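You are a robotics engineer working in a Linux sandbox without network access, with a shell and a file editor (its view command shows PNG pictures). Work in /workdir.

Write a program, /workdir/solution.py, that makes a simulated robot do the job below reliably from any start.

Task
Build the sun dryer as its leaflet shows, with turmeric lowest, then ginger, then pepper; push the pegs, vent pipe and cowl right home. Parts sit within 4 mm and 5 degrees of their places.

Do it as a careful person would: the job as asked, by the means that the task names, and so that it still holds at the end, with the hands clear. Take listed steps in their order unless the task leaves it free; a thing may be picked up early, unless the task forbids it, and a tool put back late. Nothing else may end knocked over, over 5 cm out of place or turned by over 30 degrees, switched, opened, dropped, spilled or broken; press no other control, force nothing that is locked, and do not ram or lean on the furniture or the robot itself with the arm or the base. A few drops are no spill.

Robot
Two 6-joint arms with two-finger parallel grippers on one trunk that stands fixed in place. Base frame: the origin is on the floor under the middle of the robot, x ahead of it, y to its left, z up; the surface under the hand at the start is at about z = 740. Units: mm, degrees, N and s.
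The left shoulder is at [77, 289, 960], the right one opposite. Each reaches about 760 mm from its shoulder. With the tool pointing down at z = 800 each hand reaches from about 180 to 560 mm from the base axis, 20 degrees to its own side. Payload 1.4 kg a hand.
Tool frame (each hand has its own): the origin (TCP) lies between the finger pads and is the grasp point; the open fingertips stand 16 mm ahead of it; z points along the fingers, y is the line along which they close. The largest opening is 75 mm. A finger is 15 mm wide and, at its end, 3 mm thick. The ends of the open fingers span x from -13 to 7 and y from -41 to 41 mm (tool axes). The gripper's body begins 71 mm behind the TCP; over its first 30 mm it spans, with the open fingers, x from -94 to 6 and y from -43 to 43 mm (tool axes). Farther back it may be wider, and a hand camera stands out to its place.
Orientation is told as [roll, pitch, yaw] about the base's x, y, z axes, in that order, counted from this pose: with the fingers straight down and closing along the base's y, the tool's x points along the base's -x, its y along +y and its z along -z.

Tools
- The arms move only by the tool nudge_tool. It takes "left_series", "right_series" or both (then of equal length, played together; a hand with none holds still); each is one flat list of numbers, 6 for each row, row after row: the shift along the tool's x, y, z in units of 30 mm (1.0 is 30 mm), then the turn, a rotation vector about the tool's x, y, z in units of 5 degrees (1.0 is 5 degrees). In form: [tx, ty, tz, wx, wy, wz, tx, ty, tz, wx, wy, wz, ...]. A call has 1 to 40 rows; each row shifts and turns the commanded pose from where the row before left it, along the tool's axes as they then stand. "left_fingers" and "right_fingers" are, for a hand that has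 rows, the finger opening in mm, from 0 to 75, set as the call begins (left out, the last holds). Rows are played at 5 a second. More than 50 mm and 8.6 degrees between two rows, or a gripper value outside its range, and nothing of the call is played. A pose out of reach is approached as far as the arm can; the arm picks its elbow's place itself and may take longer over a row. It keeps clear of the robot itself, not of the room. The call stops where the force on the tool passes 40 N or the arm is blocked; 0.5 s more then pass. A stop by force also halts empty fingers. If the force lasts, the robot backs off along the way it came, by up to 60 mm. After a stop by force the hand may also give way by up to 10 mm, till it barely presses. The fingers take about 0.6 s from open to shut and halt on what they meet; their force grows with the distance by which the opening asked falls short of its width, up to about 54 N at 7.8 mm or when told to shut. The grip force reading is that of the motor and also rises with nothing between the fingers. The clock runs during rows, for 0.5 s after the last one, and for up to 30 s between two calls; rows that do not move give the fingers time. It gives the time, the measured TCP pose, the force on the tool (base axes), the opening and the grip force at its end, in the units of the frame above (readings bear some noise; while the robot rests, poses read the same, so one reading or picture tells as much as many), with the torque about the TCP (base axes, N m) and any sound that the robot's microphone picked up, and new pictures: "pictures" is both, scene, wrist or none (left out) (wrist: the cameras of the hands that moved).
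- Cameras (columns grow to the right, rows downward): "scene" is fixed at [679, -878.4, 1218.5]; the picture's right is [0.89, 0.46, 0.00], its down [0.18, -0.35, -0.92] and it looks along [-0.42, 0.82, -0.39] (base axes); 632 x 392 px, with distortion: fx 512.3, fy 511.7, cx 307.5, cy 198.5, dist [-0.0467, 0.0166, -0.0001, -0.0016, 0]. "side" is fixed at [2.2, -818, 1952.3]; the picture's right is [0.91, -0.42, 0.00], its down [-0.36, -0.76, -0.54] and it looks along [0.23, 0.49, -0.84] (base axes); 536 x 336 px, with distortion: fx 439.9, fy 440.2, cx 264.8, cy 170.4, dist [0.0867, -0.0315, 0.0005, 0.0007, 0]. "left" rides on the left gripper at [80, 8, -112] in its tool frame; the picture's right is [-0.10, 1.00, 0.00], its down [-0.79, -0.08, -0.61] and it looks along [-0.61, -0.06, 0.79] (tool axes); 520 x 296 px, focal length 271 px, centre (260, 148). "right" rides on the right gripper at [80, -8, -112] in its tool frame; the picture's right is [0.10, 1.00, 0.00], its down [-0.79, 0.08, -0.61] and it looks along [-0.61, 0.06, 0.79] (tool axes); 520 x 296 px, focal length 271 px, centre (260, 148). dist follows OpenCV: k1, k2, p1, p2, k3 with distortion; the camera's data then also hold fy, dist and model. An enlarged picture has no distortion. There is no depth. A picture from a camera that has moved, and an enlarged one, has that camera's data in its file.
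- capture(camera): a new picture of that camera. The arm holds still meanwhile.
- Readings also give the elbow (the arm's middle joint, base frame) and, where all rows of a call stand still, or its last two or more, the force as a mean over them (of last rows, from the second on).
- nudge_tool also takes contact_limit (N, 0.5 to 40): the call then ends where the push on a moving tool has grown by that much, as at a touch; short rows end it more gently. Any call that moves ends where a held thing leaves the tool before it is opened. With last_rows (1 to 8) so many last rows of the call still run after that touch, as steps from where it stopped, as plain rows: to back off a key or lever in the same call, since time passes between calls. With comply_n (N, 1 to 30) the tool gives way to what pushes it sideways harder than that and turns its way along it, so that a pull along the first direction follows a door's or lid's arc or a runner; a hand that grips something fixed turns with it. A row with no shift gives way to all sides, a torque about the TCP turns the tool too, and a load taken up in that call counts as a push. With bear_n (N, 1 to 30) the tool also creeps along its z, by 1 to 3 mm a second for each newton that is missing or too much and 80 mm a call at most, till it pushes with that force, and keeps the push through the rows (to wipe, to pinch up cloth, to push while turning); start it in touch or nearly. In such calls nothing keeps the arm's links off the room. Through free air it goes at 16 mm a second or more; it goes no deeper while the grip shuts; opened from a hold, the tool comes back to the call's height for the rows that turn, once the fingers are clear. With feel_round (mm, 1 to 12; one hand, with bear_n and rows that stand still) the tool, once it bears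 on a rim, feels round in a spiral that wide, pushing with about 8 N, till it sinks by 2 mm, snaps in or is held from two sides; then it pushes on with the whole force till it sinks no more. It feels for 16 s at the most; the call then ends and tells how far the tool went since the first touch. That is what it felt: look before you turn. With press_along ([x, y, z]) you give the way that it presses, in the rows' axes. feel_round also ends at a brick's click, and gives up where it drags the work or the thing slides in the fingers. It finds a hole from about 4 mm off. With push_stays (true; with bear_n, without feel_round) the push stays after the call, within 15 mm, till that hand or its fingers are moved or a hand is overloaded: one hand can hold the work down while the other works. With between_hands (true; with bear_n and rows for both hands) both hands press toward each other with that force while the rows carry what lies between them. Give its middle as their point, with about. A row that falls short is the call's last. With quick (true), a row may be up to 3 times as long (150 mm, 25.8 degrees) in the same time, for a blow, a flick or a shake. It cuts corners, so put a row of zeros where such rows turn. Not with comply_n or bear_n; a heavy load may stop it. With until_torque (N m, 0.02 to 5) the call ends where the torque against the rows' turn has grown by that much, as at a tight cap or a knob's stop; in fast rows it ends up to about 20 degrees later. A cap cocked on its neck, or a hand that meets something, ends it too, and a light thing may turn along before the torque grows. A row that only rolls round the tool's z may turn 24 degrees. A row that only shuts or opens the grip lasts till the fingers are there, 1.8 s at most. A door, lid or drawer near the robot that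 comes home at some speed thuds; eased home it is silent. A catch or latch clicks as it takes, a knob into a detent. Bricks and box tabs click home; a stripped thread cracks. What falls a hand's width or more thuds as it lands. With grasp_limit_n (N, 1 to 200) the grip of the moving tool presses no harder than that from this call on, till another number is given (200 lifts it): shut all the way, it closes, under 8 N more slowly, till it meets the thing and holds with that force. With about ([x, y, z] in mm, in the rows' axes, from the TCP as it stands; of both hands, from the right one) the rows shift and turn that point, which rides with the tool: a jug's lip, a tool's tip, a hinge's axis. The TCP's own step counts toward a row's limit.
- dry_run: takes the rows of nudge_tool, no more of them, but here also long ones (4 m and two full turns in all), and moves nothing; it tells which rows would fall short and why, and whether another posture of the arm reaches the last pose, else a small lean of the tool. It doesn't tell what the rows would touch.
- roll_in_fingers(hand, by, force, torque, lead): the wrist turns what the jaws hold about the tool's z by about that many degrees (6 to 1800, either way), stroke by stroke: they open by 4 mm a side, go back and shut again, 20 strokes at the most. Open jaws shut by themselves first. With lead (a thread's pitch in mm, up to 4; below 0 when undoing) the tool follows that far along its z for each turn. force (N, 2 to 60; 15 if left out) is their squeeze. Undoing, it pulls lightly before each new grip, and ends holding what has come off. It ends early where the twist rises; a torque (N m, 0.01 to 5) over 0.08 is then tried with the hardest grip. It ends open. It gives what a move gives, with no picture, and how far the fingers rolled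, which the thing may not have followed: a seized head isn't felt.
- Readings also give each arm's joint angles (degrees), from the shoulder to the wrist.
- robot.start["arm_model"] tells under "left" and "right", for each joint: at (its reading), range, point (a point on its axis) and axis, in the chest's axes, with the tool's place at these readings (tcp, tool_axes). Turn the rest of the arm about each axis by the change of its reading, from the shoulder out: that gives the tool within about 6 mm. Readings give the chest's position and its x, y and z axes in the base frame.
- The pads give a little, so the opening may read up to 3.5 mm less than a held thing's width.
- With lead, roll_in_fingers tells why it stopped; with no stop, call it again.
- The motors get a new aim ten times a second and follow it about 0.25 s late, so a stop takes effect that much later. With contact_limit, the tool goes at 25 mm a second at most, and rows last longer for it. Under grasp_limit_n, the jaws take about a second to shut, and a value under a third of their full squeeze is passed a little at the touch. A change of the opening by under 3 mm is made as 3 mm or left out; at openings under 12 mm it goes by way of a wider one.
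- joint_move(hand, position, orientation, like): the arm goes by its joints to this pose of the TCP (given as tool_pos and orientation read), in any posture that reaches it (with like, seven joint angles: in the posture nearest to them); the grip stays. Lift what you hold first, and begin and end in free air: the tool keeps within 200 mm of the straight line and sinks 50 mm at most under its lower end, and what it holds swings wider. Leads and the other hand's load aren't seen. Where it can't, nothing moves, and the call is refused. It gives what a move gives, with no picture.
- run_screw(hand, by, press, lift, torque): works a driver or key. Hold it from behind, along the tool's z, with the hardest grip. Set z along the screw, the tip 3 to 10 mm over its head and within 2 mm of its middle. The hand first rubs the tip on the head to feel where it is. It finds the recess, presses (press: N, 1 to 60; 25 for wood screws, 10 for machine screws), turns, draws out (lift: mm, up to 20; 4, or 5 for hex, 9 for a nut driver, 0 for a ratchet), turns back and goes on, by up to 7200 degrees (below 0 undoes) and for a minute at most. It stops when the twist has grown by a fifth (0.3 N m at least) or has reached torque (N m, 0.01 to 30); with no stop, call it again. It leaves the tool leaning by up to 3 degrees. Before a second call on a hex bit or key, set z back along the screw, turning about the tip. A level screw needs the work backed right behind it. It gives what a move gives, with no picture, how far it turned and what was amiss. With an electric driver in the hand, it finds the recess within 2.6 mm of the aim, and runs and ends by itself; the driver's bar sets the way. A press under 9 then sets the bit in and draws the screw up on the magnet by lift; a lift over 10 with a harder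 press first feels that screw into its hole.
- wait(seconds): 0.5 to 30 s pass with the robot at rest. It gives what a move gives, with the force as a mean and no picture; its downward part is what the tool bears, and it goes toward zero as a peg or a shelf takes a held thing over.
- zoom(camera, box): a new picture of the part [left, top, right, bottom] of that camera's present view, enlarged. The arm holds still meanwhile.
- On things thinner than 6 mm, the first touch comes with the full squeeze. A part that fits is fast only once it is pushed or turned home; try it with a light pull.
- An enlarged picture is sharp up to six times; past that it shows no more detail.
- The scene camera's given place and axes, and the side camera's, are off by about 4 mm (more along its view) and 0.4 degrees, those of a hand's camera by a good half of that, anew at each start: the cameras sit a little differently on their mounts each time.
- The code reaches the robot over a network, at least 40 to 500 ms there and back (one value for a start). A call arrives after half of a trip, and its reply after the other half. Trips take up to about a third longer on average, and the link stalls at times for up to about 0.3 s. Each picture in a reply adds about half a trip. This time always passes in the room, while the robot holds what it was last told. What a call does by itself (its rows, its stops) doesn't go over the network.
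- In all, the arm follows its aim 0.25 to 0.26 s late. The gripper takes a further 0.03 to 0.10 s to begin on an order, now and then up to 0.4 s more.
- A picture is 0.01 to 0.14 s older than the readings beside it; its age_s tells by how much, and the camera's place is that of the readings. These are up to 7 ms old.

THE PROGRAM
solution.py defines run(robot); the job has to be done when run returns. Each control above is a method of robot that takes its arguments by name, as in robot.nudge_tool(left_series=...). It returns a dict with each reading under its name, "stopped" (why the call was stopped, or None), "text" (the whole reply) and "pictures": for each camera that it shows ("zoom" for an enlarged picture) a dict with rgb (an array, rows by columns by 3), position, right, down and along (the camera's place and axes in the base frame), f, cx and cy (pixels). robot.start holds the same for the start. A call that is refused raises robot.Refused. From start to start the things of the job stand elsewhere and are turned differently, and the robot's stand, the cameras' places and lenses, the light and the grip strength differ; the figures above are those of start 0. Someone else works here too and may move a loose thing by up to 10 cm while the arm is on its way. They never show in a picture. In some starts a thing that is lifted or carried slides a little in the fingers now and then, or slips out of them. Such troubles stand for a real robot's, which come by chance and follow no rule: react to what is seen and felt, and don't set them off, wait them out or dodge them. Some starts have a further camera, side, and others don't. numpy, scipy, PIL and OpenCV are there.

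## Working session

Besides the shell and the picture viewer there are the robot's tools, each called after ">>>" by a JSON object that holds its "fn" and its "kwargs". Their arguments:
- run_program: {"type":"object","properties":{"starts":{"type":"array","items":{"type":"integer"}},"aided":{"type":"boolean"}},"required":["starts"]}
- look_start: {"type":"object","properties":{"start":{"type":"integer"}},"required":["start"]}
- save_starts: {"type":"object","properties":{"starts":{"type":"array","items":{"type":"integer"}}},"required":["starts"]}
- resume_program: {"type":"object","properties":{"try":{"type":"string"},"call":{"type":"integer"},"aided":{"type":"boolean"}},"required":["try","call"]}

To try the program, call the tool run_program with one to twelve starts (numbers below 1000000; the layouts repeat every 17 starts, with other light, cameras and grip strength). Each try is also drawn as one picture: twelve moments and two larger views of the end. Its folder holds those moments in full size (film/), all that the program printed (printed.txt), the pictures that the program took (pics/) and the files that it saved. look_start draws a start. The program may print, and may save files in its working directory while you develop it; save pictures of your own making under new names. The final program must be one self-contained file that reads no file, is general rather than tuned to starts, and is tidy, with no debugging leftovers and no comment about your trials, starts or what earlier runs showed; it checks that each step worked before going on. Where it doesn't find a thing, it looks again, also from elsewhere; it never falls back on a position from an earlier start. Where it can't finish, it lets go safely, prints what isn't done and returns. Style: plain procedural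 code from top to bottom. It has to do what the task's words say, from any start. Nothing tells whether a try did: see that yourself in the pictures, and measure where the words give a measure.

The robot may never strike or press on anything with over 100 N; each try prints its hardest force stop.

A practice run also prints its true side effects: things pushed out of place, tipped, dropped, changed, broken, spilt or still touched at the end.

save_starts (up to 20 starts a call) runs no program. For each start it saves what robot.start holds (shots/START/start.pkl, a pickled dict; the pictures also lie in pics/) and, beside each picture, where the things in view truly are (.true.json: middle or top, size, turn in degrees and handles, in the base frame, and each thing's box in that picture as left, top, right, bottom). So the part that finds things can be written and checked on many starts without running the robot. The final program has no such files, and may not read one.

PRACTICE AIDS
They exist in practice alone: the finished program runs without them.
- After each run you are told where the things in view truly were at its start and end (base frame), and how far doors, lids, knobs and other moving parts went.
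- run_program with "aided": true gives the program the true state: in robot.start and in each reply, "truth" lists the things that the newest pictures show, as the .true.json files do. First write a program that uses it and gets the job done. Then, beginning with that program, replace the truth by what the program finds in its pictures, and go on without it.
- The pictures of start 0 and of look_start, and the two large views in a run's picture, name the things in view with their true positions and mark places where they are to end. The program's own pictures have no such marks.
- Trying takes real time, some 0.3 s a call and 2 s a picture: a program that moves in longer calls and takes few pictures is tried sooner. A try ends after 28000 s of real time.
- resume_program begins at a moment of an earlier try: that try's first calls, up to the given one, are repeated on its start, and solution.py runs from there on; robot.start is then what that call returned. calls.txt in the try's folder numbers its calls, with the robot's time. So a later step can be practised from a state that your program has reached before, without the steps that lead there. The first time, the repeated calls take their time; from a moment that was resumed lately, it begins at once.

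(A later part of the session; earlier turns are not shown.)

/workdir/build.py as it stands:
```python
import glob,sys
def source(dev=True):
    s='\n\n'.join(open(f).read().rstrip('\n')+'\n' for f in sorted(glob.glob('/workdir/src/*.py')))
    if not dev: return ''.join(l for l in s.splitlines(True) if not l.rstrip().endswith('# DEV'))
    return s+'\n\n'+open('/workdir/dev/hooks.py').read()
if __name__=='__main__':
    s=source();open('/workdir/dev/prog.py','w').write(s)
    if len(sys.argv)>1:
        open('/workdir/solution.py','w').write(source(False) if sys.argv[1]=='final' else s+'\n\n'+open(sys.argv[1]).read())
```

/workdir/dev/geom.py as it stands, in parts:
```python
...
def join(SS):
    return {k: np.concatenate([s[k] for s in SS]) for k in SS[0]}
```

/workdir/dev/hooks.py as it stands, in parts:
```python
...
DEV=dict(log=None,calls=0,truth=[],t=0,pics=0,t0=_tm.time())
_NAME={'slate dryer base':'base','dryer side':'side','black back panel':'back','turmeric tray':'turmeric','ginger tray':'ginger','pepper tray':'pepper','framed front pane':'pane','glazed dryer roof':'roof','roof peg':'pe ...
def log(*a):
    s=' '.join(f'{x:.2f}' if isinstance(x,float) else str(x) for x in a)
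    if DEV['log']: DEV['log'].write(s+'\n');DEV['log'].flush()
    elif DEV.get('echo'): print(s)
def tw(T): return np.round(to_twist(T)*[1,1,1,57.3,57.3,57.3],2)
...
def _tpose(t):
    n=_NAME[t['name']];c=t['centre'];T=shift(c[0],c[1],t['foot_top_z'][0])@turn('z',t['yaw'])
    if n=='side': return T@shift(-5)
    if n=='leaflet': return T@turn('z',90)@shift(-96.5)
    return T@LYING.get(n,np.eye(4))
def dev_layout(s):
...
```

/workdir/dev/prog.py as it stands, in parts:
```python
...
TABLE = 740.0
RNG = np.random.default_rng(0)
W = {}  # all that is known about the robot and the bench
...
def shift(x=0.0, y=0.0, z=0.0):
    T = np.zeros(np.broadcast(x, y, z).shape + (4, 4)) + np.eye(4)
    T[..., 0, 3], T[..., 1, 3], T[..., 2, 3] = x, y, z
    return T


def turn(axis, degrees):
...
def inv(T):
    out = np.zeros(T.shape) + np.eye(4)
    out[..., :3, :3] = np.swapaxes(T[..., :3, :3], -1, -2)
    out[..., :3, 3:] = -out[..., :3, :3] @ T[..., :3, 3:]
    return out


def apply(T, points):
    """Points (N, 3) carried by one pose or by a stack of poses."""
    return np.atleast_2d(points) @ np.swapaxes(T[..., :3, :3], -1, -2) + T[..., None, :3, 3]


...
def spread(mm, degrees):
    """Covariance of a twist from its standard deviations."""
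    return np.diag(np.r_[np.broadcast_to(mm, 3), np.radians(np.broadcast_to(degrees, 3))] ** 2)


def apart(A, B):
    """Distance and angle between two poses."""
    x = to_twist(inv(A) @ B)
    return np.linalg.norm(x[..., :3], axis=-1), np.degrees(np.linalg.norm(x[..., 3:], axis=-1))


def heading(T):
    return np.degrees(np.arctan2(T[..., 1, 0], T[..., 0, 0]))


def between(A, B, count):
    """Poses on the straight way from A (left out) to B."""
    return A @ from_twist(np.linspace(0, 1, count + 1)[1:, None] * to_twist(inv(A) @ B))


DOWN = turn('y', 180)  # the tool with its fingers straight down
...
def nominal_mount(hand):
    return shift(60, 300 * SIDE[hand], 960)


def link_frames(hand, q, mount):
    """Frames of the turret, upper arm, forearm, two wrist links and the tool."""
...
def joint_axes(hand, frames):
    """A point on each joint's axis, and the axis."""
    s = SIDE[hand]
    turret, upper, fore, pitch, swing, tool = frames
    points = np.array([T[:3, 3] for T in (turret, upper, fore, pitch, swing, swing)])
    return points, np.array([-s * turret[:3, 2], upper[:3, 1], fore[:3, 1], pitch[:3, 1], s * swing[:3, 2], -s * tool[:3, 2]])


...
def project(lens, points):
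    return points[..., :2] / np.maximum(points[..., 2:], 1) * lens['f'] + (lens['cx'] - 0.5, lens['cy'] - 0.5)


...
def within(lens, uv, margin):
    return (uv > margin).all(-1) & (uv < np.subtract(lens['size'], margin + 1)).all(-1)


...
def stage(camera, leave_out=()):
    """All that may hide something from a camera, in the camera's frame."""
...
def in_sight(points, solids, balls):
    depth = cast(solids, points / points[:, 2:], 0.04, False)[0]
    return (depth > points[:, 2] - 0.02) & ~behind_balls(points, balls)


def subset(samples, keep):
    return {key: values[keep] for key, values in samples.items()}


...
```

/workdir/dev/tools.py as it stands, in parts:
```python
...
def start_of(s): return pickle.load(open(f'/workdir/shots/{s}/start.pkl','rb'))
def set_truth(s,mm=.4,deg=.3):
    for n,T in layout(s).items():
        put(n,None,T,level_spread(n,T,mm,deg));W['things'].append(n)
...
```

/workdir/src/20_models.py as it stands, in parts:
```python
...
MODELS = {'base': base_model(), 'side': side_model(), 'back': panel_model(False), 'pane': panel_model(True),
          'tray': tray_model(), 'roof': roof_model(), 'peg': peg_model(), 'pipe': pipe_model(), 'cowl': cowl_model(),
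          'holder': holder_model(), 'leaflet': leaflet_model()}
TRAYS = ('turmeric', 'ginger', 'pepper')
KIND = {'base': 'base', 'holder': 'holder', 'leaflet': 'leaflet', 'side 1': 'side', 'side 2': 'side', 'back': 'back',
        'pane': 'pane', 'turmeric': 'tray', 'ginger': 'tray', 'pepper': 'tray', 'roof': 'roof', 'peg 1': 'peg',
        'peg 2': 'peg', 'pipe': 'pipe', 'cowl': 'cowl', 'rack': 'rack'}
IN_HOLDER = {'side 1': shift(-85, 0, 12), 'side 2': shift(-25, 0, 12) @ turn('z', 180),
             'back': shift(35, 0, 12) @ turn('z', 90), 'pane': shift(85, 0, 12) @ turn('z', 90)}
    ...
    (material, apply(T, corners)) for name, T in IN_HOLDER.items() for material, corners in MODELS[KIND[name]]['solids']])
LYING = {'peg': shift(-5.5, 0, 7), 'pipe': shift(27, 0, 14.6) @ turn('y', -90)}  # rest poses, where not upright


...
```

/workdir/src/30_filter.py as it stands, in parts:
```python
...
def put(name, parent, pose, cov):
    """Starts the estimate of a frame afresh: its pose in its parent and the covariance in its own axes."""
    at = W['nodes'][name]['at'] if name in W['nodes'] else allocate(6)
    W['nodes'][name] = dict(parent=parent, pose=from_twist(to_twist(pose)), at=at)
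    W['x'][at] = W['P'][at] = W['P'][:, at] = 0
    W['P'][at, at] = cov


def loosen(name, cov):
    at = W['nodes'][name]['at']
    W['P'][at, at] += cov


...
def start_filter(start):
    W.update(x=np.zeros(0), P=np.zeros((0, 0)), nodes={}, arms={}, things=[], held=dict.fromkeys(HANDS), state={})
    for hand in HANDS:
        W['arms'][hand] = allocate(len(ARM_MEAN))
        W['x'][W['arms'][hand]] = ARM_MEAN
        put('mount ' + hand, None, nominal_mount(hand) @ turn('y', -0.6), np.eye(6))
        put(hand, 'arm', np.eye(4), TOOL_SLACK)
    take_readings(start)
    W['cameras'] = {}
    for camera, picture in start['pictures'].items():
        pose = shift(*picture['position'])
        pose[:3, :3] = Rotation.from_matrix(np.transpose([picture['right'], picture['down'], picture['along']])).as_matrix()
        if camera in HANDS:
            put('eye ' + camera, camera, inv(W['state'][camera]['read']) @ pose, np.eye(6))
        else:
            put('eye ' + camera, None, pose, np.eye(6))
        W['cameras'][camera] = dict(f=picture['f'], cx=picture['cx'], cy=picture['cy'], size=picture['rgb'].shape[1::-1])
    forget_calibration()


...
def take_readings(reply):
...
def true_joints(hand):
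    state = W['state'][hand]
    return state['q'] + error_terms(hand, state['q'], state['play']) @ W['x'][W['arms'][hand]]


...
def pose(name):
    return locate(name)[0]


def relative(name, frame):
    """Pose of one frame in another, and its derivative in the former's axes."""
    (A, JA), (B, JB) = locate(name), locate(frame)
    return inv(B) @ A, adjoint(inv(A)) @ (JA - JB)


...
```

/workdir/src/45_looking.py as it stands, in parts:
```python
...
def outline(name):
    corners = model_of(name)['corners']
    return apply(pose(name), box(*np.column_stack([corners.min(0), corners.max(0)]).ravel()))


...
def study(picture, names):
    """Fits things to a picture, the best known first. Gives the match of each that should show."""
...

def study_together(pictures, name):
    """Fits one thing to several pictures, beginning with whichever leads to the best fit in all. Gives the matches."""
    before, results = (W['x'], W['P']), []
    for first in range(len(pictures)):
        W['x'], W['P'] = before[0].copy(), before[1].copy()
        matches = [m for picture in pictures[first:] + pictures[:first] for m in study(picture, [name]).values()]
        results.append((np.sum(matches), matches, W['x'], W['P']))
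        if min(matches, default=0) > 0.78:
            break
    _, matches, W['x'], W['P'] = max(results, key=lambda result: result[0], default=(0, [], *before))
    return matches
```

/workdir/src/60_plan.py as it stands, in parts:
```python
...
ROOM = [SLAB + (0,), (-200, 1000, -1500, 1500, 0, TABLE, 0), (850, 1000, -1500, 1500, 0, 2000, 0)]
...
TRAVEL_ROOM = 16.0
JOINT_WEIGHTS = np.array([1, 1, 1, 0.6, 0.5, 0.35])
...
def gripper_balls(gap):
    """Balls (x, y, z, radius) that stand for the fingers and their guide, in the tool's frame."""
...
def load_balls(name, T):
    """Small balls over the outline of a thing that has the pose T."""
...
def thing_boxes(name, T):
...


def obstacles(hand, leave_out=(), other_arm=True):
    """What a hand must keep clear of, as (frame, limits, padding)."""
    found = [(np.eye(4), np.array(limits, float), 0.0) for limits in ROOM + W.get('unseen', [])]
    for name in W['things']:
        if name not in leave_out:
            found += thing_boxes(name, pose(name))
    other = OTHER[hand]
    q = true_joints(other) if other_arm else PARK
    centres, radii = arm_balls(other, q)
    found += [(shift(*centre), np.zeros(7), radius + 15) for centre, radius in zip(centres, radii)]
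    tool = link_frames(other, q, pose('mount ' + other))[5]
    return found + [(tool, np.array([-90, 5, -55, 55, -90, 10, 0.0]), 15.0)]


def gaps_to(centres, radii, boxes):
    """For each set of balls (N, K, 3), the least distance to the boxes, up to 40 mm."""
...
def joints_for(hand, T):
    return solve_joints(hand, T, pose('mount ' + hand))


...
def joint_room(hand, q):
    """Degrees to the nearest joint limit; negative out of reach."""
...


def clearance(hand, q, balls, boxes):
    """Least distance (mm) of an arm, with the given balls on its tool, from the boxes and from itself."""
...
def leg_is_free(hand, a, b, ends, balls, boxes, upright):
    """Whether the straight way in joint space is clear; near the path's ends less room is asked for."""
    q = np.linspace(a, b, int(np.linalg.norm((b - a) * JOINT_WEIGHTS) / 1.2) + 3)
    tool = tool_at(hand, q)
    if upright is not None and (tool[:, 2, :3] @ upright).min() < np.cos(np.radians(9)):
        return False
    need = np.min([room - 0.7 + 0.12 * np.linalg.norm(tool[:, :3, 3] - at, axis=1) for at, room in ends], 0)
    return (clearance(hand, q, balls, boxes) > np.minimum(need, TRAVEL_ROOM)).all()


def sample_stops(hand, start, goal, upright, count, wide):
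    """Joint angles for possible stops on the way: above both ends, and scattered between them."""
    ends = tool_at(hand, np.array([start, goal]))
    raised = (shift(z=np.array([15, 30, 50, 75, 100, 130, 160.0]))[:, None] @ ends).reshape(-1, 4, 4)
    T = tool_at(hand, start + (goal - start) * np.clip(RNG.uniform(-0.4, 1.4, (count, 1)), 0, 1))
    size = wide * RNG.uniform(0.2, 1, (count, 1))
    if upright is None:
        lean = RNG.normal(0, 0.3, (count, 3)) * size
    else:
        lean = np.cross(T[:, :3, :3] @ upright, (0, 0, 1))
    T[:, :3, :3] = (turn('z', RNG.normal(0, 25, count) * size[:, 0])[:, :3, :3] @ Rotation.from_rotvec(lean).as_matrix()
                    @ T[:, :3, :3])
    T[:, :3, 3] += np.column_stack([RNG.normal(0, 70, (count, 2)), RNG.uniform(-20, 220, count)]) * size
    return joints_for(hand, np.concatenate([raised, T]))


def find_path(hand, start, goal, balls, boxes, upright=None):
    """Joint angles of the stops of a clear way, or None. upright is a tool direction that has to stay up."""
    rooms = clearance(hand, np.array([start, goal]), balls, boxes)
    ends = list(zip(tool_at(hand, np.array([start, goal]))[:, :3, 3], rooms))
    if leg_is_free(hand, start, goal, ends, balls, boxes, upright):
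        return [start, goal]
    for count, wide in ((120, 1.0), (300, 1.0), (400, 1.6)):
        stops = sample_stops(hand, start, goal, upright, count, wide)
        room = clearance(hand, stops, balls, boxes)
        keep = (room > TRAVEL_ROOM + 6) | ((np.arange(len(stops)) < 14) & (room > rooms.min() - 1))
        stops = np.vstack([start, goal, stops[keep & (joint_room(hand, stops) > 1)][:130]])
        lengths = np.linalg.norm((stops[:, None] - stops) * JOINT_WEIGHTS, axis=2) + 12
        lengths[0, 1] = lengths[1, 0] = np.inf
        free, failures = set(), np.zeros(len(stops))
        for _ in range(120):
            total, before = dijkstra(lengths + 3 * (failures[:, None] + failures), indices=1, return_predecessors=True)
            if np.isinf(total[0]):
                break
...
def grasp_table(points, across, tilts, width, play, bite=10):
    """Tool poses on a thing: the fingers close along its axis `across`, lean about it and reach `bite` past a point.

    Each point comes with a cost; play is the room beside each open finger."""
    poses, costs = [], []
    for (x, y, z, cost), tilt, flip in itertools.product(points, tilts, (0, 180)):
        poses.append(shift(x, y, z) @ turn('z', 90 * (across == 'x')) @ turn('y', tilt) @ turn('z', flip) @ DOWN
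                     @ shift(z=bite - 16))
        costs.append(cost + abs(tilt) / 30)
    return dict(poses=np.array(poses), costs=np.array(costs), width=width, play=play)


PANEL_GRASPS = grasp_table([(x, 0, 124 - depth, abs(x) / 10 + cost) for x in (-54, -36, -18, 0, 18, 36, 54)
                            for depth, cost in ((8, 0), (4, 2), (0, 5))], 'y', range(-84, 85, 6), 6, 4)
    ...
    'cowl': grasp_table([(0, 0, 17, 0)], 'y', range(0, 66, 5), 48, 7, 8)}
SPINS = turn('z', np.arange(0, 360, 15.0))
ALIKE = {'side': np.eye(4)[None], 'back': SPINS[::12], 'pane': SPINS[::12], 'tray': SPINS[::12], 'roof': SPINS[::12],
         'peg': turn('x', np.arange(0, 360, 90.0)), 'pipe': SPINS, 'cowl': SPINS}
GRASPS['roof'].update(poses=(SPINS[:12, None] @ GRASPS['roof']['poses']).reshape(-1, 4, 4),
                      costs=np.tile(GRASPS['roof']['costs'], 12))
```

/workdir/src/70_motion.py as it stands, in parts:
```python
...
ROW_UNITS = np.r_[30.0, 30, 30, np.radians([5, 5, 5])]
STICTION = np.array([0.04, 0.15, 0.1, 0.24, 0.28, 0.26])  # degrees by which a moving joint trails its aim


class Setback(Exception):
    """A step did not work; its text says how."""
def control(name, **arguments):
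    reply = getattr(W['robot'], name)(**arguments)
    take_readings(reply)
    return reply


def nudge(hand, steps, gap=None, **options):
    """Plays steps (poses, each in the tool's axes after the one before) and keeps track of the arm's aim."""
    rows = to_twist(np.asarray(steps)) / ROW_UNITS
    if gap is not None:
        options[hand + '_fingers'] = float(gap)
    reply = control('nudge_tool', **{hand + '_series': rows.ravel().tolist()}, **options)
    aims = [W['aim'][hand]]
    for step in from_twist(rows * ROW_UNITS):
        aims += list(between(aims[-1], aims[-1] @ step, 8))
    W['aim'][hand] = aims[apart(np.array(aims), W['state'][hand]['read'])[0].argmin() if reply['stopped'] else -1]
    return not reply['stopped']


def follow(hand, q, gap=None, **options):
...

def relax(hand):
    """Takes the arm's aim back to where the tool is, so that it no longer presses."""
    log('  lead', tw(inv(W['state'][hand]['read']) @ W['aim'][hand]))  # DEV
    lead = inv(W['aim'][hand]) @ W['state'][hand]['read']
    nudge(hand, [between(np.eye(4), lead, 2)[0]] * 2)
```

```bash
cd /workdir && python3 - <<'E'
import re
p='src/60_plan.py';s=open(p).read()
s=s[:s.index("PANEL_GRASPS =")]+'''SPINS = turn('z', np.arange(0, 360, 15.0))
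PANEL_GRASPS = grasp_table([(x, 0, 124 - depth, abs(x) / 10 + cost) for x in (-54, -36, -18, 0, 18, 36, 54)
                            for depth, cost in ((26, 0), (16, 1.5), (8, 3), (4, 5), (0, 8))], 'y', range(-84, 85, 6), 6, 4)
GRASPS = {
    'side': join_grasps(
        grasp_table([(0, y, z, abs(y) / 8 + (z - 122) / 6) for y in (-8, 0, 8) for z in (122, 134, 146)]
                    + [(0, -40, 113, 8), (0, 40, 113, 8)], 'x', range(-90, 91, 5), 16, 7),
        grasp_table([(0, 0, 140, 8), (0, 0, 146, 10)], 'y', range(-65, 66, 5), 36, 7, 6)),
    'back': PANEL_GRASPS, 'pane': PANEL_GRASPS,
    'tray': grasp_table([(x, -45.7, z, abs(x) / 15 + (z - 12) / 2) for x in range(-48, 49, 12) for z in (12, 14)],
                        'y', range(-48, 49, 6), 6.6, 4, 4),
    'roof': grasp_table([(0, 0, z, z - 20) for z in (20, 22, 24)], 'y', range(0, 46, 5), 38, 7, 6),
    'peg': grasp_table([(x, 0, z, z + (-10 - x) / 3) for x in (-10, -13) for z in (0, 1.5, 3)],
                       'y', range(-60, 61, 5), 14, 6, 4.5),
    'pipe': grasp_table([(0, 0, z, abs(z - 40) / 4) for z in (34, 40, 45)], 'y', range(0, 91, 5), 29.2, 7, 7),
    'cowl': grasp_table([(0, 0, 17, 0)], 'y', range(0, 66, 5), 48, 7, 8)}
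GRASPS['roof'] = join_grasps(*[dict(GRASPS['roof'], poses=spin @ GRASPS['roof']['poses']) for spin in SPINS[:12]])
ALIKE = {'side': np.eye(4)[None], 'back': SPINS[::12], 'pane': SPINS[::12], 'tray': SPINS[::12], 'roof': SPINS[::12],
         'peg': turn('x', np.arange(0, 360, 90.0)), 'pipe': SPINS, 'cowl': SPINS}  # turns that leave a part as it was
'''
s=s.replace('''    return dict(poses=np.array(poses), costs=np.array(costs), width=width, play=play)
''','''    return dict(poses=np.array(poses), costs=np.array(costs), widths=np.full(len(poses), width),
                openings=np.full(len(poses), width + 2 * play))


def join_grasps(*tables):
    return {key: np.concatenate([table[key] for table in tables]) for key in tables[0]}
''')
s=s.replace('''    return (clearance(hand, q, balls, boxes) > np.minimum(need, TRAVEL_ROOM)).all()''','''    most = min(TRAVEL_ROOM, 4 + 0.06 * np.linalg.norm(ends[0][0] - ends[1][0]))
    return (clearance(hand, q, balls, boxes) > np.minimum(need, most)).all()''')
s=s.replace('''    raised = (shift(z=np.array([15, 30, 50, 75, 100, 130, 160.0]))[:, None] @ ends).reshape(-1, 4, 4)
''','''    raised = (shift(z=np.array([15, 30, 50, 75, 100, 130, 160.0]))[:, None] @ ends).reshape(-1, 4, 4)
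    backed = (ends @ shift(z=-np.array([20, 40, 70.0]))[:, None]).reshape(-1, 4, 4)
''').replace("np.concatenate([raised, T])","np.concatenate([raised, backed, T])").replace("np.arange(len(stops)) < 14","np.arange(len(stops)) < 20")
s=s.replace("above both ends, and scattered","above and behind both ends, and scattered")
s=s.replace("ROOM + W.get('unseen', [])","ROOM + W['unseen']")
open(p,'w').write(s)

p='src/30_filter.py';s=open(p).read()
s=s.replace("""    W.update(x=np.zeros(0), P=np.zeros((0, 0)), nodes={}, arms={}, things=[], held=dict.fromkeys(HANDS), state={})
""","""    W.update(x=np.zeros(0), P=np.zeros((0, 0)), nodes={}, arms={}, state={}, cameras={}, held=dict.fromkeys(HANDS),
             things=[], unseen=[], seated={}, lost={}, done=[], snaps=0)
""").replace("""    W['cameras'] = {}
    for camera, picture in start['pictures'].items():
""","""    W.update(aim={hand: W['state'][hand]['read'] for hand in HANDS}, trail=dict.fromkeys(HANDS, np.zeros(6)))
    for camera in HANDS + ('scene',):
        picture = start['pictures'][camera]
""")
open(p,'w').write(s)

p='src/70_motion.py';s=open(p).read()
s=s.replace("""    take_readings(reply)
    return reply""","""    take_readings(reply)
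    W['snaps'] += str(reply.get('heard', '')).count('snap')
    return reply""")
s=s.replace("""    return not reply['stopped']

""","""    if 'measured' in str(reply['stopped']):
        W['aim'][hand] = W['state'][hand]['read']
    return not reply['stopped']

""",1)
s=s[:s.index("def relax")]+'''def relax(hand):
    """Takes the arm's aim back to where the tool is, so that it no longer presses."""
    log('  lead', tw(inv(W['state'][hand]['read']) @ W['aim'][hand]))  # DEV
    mm, degrees = apart(W['aim'][hand], W['state'][hand]['read'])
    if mm > 3:
        poses = np.concatenate([[W['aim'][hand]], between(W['aim'][hand], W['state'][hand]['read'], int(mm / 10 + degrees / 4) + 2)])
        nudge(hand, inv(poses[:-1]) @ poses[1:])


def press_down(hand, point):
    """Pushes straight down at a point, harder by steps, until something snaps. Tells whether it did.

    Each joint's aim leads by its share of the torque, so that the soft wrist pushes without tilting the tool."""
    points, axes = joint_axes(hand, link_frames(hand, true_joints(hand), pose('mount ' + hand)))
    lead = np.degrees((axes * np.cross((point - points) / 1000, (0, 0, -1))).sum(1) / STIFFNESS)
    start, snaps, force = W['state'][hand]['q'], W['snaps'], 0

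    def ramp(forces):
        poses = link_frames(hand, start + np.outer(forces, lead), nominal_mount(hand))[5]
        return nudge(hand, inv(poses[:-1]) @ poses[1:])

    while force < HARDEST_PUSH and W['snaps'] == snaps:
        force += 4
        if not ramp(force - np.array([4, 2, 0, 0, 0])):
            return W['snaps'] > snaps
    ramp(np.linspace(force, 0, force // 3 + 2))
    return W['snaps'] > snaps
'''
s=s.replace("""by which a moving joint trails its aim
""","""by which a moving joint trails its aim
STIFFNESS = np.array([310.0, 350, 300, 12, 12, 12])  # N m per radian
HARDEST_PUSH = 32
""")
open(p,'w').write(s)

p='src/45_looking.py';s=open(p).read()
s=s[:s.index("def study_together")]+'''def study_together(pictures, name, spreads):
    """Fits one thing to several pictures. It tries each picture first, and each added covariance, till all fit well."""
    before, results = (W['x'], W['P']), []
    for (k, cov), first in itertools.product(enumerate(spreads), range(len(pictures))):
        W['x'], W['P'] = before[0].copy(), before[1].copy()
        loosen(name, cov)
        matches = [m for picture in pictures[first:] + pictures[:first] for m in study(picture, [name]).values()]
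        results.append((np.sum(matches) - 0.06 * k, matches, W['x'], W['P']))
        if min(matches, default=1) > 0.75:
            break
    _, matches, W['x'], W['P'] = max(results, key=lambda result: result[0], default=(0, [], *before))
    return matches


def share_seen(camera, points, leave_out):
    scene = stage(camera, leave_out)
    points = apply(scene['to_camera'], points)
    shown = (points[:, 2] > 20) & within(W['cameras'][camera], project(W['cameras'][camera], points), 5)
    return in_sight(points[shown], scene['solids'], scene['balls']).sum() / len(points)


def find_view(hand, points, leave_out, distances):
    """Joint angles from which a hand's camera sees many of the points, or None."""
    eye, count, state = W['nodes']['eye ' + hand]['pose'], 600, W['state'][hand]
    T = (turn('z', RNG.uniform(0, 360, count)) @ turn('y', RNG.uniform(0, 70, count))
         @ turn('z', RNG.uniform(0, 360, count)) @ DOWN @ eye)
    distance = RNG.uniform(*distances, count)
    T[:, :3, 3] = points.mean(0) - distance[:, None] * (T[:, :3, :3] @ (0, -0.26, 0.97))
    q = joints_for(hand, T @ inv(eye))
    usable = (joint_room(hand, q) > 4) & (clearance(hand, q, gripper_balls(state['gap']), obstacles(hand)) > 28)
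    effort = distance / 1500 + np.linalg.norm((q - true_joints(hand)) * JOINT_WEIGHTS, axis=1) / 1500
    errors, scores = true_joints(hand) - state['q'], {}
    for k in np.flatnonzero(usable)[:25]:
        W['state'][hand] = dict(q=q[k] - errors, play=0.0, gap=state['gap'])
        scores[k] = share_seen(hand, points, leave_out) - effort[k]
    W['state'][hand] = state
    return q[max(scores, key=scores.get)] if scores else None
'''
open(p,'w').write(s)
E
cat > src/65_sites.py <<'E'
# ---------------------------------------------------------------- where things are taken and set

SEATS = {'side': [shift(-80, 0, 20), turn('z', 180) @ shift(-80, 0, 20)], 'back': [shift(0, 58, 20)],
         'pane': [shift(0, -58, 20)], 'turmeric': [shift(z=50)], 'ginger': [shift(z=82)], 'pepper': [shift(z=114)],
         'roof': [shift(z=145)], 'peg': [shift(-88, 0, 164), turn('z', 180) @ shift(-88, 0, 164)],
         'pipe': [shift(z=158.7)], 'cowl': [shift(z=203.2)]}
PANELS = ('back', 'pane')
# A part's way in, as offsets from its seat: where it is looked at, just before the mouth, just inside it, and on.
INTO_SLOT = [(0, 0, 30), (0, 0, 24), (0, 0, 11)]
INTO_GROOVES = [(0, 0, 135), (0, 0, 129), (0, 0, 115), (0, 0, 80), (0, 0, 40)]
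WAYS_IN = {'side': INTO_SLOT, 'back': INTO_GROOVES, 'pane': INTO_GROOVES,
           'tray': [(0, -132, 3), (0, -124, 3), (0, -106, 3), (0, -92, 3), (0, -45, 3), (0, 0, 3)],
           'roof': [(0, 0, 45), (0, 0, 39), (0, 0, 24)], 'peg': [(-36, 0, 16), (-33, 0, 0.5), (-21, 0, 0.5)],
           'pipe': [(0, 0, 24), (0, 0, 18), (0, 0, 5)], 'cowl': [(0, 0, 20), (0, 0, 14), (0, 0, 3)]}
WAYS_OUT = {'tray': [(0, 0, 18), (0, -35, 18), (0, -70, 18)]}  # the empty hand's
RISE = [(0, 0, 18), (0, 0, 42)]


def bench_site(T):
    """A place on the bench, with the offsets that a hand passes with and without the thing."""
    return dict(frame=None, seat=T, pose=T, loaded=np.array([(0, 0, 44.0), (0, 0, 16)]), empty=np.array(RISE, float), cost=0)


def holder_site(seat):
    return dict(bench_site(pose('holder') @ seat), frame='holder', seat=seat, loaded=np.array(INTO_SLOT, float))


def seat_site(name, home, short=0):
    """A place in the dryer. A peg is let go some way short of its home, where the fingers are clear of the tenon."""
    T = pose('base') @ home @ shift(-short)
    return dict(frame='base', seat=home @ shift(-short), home=home, pose=T, cost=short / 4,
                loaded=np.add(WAYS_IN[KIND[name]], (short, 0, 0)) @ T[:3, :3].T,
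                empty=np.array(WAYS_OUT.get(KIND[name], RISE)) @ T[:3, :3].T)


def site_of(name):
    """The site where a thing stands now."""
    if name in W['seated'] and apart(relative(name, 'base')[0], W['seated'][name])[0] < 30:
        return dict(seat_site(name, W['seated'][name]), pose=pose(name))
    return bench_site(pose(name))


def is_taken(name, seat):
    return any(other != name and apart(seat, taken)[0] < 0.5 for other, taken in W['seated'].items())


def target_sites(name, front):
    """Where a part belongs. Of two like seats, the one farther from the robot is filled first."""
    seats = [front @ seat for seat in SEATS.get(name, SEATS.get(KIND[name])) if not is_taken(name, front @ seat)]
    seats.sort(key=lambda seat: -(pose('base') @ seat)[0, 3])
    if KIND[name] == 'peg':
        return [seat_site(name, seat, short) for seat in seats for short in (8, 14, 19)]
    return [seat_site(name, seat) for seat in seats[:1]]


def stopover_sites(name, count):
    """Free places where a part can be set down to be taken anew."""
    if name in PANELS:
        grooves = [SEATS[panel][0] for panel in PANELS]
        return [holder_site(IN_HOLDER[name])] + [seat_site(name, seat) for seat in grooves if not is_taken(name, seat)]
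    T = (shift(RNG.uniform(200, 580, count), RNG.uniform(-480, 480, count), TABLE) @ turn('z', RNG.uniform(0, 360, count))
         @ REST_POSES[KIND[name]][0])
    balls = load_balls(name, np.eye(4))
    centres = apply(T, balls[:, :3])
    on_bench = (centres[..., :2] @ W['bench'][:, :2].T + W['bench'][:, 2]).max((1, 2)) < 0
    boxes = [(np.eye(4), np.array(ROOM[0], float), 0.0)]
    boxes += [b for other in W['things'] if other != name for b in thing_boxes(other, pose(other))]
    return [bench_site(place) for place in T[on_bench & (gaps_to(centres, balls[:, 3], boxes) > 25)]]


def reach_at(hand, name, site, poses):
    """Joint angles along a site's ways for each like pose of the thing and each grasp, and the room they leave."""
    offsets = np.vstack([np.zeros(3), site['empty'], site['loaded']])
    q = joints_for(hand, shift(*offsets.T)[:, None, None] @ (site['pose'] @ ALIKE[KIND[name]][:, None] @ poses))
    return q, joint_room(hand, q).min(0)


def rate_grasps(hand, name, site, grasps, boxes, least=0.8):
    """Cost, by like pose and grasp, of handling a thing at a site; infinite where it can't be done."""
    q, room = reach_at(hand, name, site, grasps['poses'])
    gaps = np.where(room > least + 0.7, 40.0, -99.0)
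    for k, (width, opening) in itertools.product(range(len(q)), set(zip(grasps['widths'], grasps['openings']))):
        empty, alive = k <= len(site['empty']), (gaps > least) & (grasps['widths'] == width)
        gaps[alive] = np.minimum(gaps[alive], clearance(hand, q[k][alive], gripper_balls(opening if empty else width),
                                                        boxes + (thing_boxes(name, site['pose']) if empty else [])))
    costs = 50 / (np.maximum(room, 0) + 2) + 12 / (np.maximum(gaps - least, 0) + 1) + site['cost']
    return np.where(gaps > least, costs, np.inf)


def usable_grasps(hand, name, site, grasps, boxes):
    """Those grasps that serve at a site, the best first, with its cost added and turned to the best like pose."""
    grasps = subset(grasps, reach_at(hand, name, site, grasps['poses'])[1].max(0) > 1.5)
    costs = rate_grasps(hand, name, site, grasps, boxes)
    grasps = dict(grasps, costs=grasps['costs'] + costs.min(0), poses=ALIKE[KIND[name]][costs.argmin(0)] @ grasps['poses'])
    return subset(grasps, np.argsort(grasps['costs'])[:np.isfinite(grasps['costs']).sum()])


def transfers(hand, name, grasps, source, boxes, target):
    """Plans for taking a thing at the source with some of the grasps, which all serve at the target."""
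    grasps = usable_grasps(hand, name, source, grasps, boxes)
    return [dict(subset(grasps, k), hand=hand, source=source, target=target) for k in range(min(4, len(grasps['costs'])))]


def best_reach(hand, name, grasps, places):
    """For each of many poses of a thing, the most joint room that one of the grasps leaves above it."""
    poses = (ALIKE[KIND[name]][:, None] @ grasps['poses'][:40]).reshape(-1, 4, 4)
    poses = RNG.permutation(poses[(places[0] @ poses)[:, 2, 2] < -0.3])[:40]
    return joint_room(hand, joints_for(hand, shift(z=25) @ places[:, None] @ poses)).max(1, initial=-99)


def relays(name, source, endings, boxes):
    """Plans for bringing a thing to a stopover from which one of the endings (hand, grasps, target) can be had."""
    starts = {hand: usable_grasps(hand, name, source, GRASPS[KIND[name]], boxes[hand]) for hand in HANDS}
    stops = [stop for stop in stopover_sites(name, 1500)[:400] if apart(stop['pose'], source['pose'])[0] > 5]
    if not stops or not endings:
        return []
    places = np.array([stop['pose'] for stop in stops])
    reach = np.minimum(np.max([best_reach(hand, name, starts[hand], places) for hand in HANDS], 0),
                       np.max([best_reach(hand, name, grasps, places) for hand, grasps, _ in endings], 0))
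    plans = []
    for k in np.argsort(-np.minimum(reach, 20), kind='stable')[:40]:
        firsts = [plan for hand in HANDS for plan in transfers(
            hand, name, usable_grasps(hand, name, stops[k], subset(starts[hand], slice(150)), boxes[hand]),
            source, boxes[hand], stops[k])]
        onward = [plan['costs'] for hand, grasps, target in (endings if firsts else [])
                  for plan in transfers(hand, name, subset(grasps, slice(150)), stops[k], boxes[hand], target)]
        plans += [dict(plan, costs=plan['costs'] + min(onward)) for plan in (firsts if onward else [])]
        if len(plans) > 24:
            break
    return plans


def endings_at(name, targets, boxes):
    endings = [(hand, usable_grasps(hand, name, target, GRASPS[KIND[name]], boxes[hand]), target)
               for hand in HANDS for target in targets]
    return [ending for ending in endings if len(ending[1]['costs'])]


def direct_plans(name, source, endings, boxes):
    return [plan for hand, grasps, target in endings for plan in transfers(hand, name, grasps, source, boxes[hand], target)]


def choose_plan(name, front):
    """The hand and grasp with which to take a part: straight to its seat if that can be done, else to a stopover."""
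    source, boxes = site_of(name), {hand: obstacles(hand, [name], False) for hand in HANDS}
    endings = endings_at(name, target_sites(name, front), boxes)
    plans = direct_plans(name, source, endings, boxes) or relays(name, source, endings, boxes)
    if not plans:
        raise Setback('no grasp was found that serves both where it lies and where it goes')
    return min(plans, key=lambda plan: plan['costs'] * RNG.uniform(1, 1 + 0.15 * W['setbacks']))


def choose_front():
    """The dryer can face either way: the turn for which the panels and trays are the easiest to put in."""
    totals = {}
    for degrees in (0, 180):
        front, placed, totals[degrees] = turn('z', degrees), {}, 0.0
        for name in ('back',) + TRAYS + ('pane',):
            built = [b for other, T in placed.items() for b in thing_boxes(other, T)]
            boxes = {hand: obstacles(hand, [name, *placed], False) + built for hand in HANDS}
            endings = endings_at(name, target_sites(name, front), boxes)
            detour = (100 if name != 'pane' else 1000) + min([grasps['costs'][0] for _, grasps, _ in endings], default=1000)
            totals[degrees] += min([plan['costs'] for plan in direct_plans(name, site_of(name), endings, boxes)], default=detour)
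            placed[name] = pose('base') @ front @ SEATS[name][0]
    log('fronts', totals)  # DEV
    return turn('z', min(totals, key=totals.get))
E
python3 - <<'E'
p='/workdir/src/20_models.py';s=open(p).read()
s=s.replace("""LYING = {'peg': shift(-5.5, 0, 7), 'pipe': shift(27, 0, 14.6) @ turn('y', -90)}  # rest poses, where not upright
""","""# How each thing can rest on the bench, the usual way first.
REST_POSES = {kind: [np.eye(4)] for kind in MODELS}
REST_POSES.update(peg=[shift(-5.5, 0, 7)],
                  pipe=[shift(27, 0, 14.6) @ turn('y', -90), np.eye(4), shift(z=54) @ turn('y', 180)])
""")
open(p,'w').write(s)
p='/workdir/src/30_filter.py';s=open(p).read()
s=s.replace("done=[], snaps=0)","done=[], snaps=0, setbacks=0)")
open(p,'w').write(s)
for p in ('/workdir/dev/hooks.py','/workdir/dev/tools.py'):
    s=open(p).read().replace("LYING.get(n,np.eye(4))","REST_POSES[n][0]");open(p,'w').write(s)
E
cat >> src/65_sites.py <<'E'


def note_bench():
    """The job's things mark out the part of the bench that is free to use. Beyond them, other work may stand."""
    points = np.vstack([outline(name) for name in W['things'] if name != 'leaflet'])[:, :2]
    W['bench'] = ConvexHull(points).equations
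    left = points[:, 1].max()
    W['unseen'] = [(0, 900, left + 15, 1500, 0, TABLE + 25, 0), (0, 900, left + 50, 1500, 0, TABLE + 110, 0)]
E
cat > dev/t_plan.py <<'E'
from tools import *
ORDER=['side 1','side 2','back','turmeric','ginger','pepper','pane','roof','peg 1','peg 2','pipe','cowl']
def setup(s,dx=0):
    W.clear();start_filter(start_of(s));set_truth(s);note_bench()
    for h in HANDS: W['x'][W['nodes']['mount '+h]['at']][0]=dx
dx=float(sys.argv[1])
for s in map(int,sys.argv[2:]):
    setup(s,dx);t=time.time();out=[];front=np.eye(4)
    for n in ORDER:
        if n=='back': front=choose_front();out.append(f'F{heading(front):.0f}')
        o=n[:3]+':'
        for k in range(3):
            try: p=choose_plan(n,front)
            except Setback: o+='---';T=target_sites(n,front)[0];break
            T=p['target'];o+=f"{p['hand'][0].upper()}{p['costs']:.0f}"+('w' if p['widths']==36 else '')
            if any(np.allclose(T['pose'],x['pose']) for x in target_sites(n,front)): break
            o+='>'
            if T['frame']=='base': W['seated'][n]=T['home']
            put(n,None,T['pose'],spread(.3,.1))
        out.append(o)
        if 'home' not in T: T=target_sites(n,front)[0]
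        W['seated'][n]=T['home'];put(n,'base',T['home'],spread(.3,.1))
    print(s,' '.join(out),f'{time.time()-t:.0f}s',flush=True)
E
python3 build.py; cd dev; (python3 t_plan.py 0 0 1 2 3 4 5 6 7 8 > /tmp/a.txt 2>&1 &) ; python3 t_plan.py 0 9 10 11 12 13 14 15 16; sleep 15; cat /tmp/a.txt
```

```text
Traceback (most recent call last):
  File "/workdir/dev/t_plan.py", line 8, in <module>
    setup(s,dx);t=time.time();out=[];front=np.eye(4)
    ~~~~~^^^^^^
  File "/workdir/dev/t_plan.py", line 4, in setup
    W.clear();start_filter(start_of(s));set_truth(s);note_bench()
                                        ~~~~~~~~~^^^
  File "/workdir/dev/tools.py", line 29, in set_truth
    for n,T in layout(s).items():
               ~~~~~~^^^
  File "/workdir/dev/tools.py", line 24, in layout
    out[n]=tpose(t)
           ~~~~~^^^
  File "/workdir/dev/tools.py", line 14, in tpose
    return T@REST_POSES[n][0]
             ~~~~~~~~~~^^^
KeyError: 'pepper'Traceback (most recent call last):
  File "/workdir/dev/t_plan.py", line 8, in <module>
    setup(s,dx);t=time.time();out=[];front=np.eye(4)
    ~~~~~^^^^^^
  File "/workdir/dev/t_plan.py", line 4, in setup
    W.clear();start_filter(start_of(s));set_truth(s);note_bench()
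                                        ~~~~~~~~~^^^
  File "/workdir/dev/tools.py", line 29, in set_truth
    for n,T in layout(s).items():
               ~~~~~~^^^
  File "/workdir/dev/tools.py", line 24, in layout
    out[n]=tpose(t)
           ~~~~~^^^
  File "/workdir/dev/tools.py", line 14, in tpose
    return T@REST_POSES[n][0]
             ~~~~~~~~~~^^^
KeyError: 'pepper'
```

```bash
cd /workdir && ls && wc -l src/* dev/*.py && cat build.py
```

```text
build.py
dev
lay.py
mont.py
pics
runs
shots
solution.py
src
start0
   164 src/10_frames.py
   154 src/20_models.py
   169 src/30_filter.py
   240 src/40_vision.py
    78 src/45_looking.py
   210 src/60_plan.py
   174 src/65_sites.py
   128 src/70_motion.py
   141 src/80_skills.py
    31 dev/explore.py
    46 dev/fitgeo.py
   227 dev/geom.py
    69 dev/hooks.py
    61 dev/kin.py
    80 dev/pm.py
  1545 dev/prog.py
    35 dev/run1.py
    25 dev/run2.py
    28 dev/run3.py
    16 dev/t_cal.py
    20 dev/t_peg.py
    32 dev/t_pinch.py
    23 dev/t_plan.py
     8 dev/t_snap.py
    10 dev/t_stiff.py
    47 dev/tools.py
  3761 total
import glob,sys
def source(dev=True):
    s='\n\n'.join(open(f).read().rstrip('\n')+'\n' for f in sorted(glob.glob('/workdir/src/*.py')))
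    if not dev: return ''.join(l for l in s.splitlines(True) if not l.rstrip().endswith('# DEV'))
    return s+'\n\n'+open('/workdir/dev/hooks.py').read()
if __name__=='__main__':
    s=source();open('/workdir/dev/prog.py','w').write(s)
    if len(sys.argv)>1:
        open('/workdir/solution.py','w').write(source(False) if sys.argv[1]=='final' else s+'\n\n'+open(sys.argv[1]).read())
```

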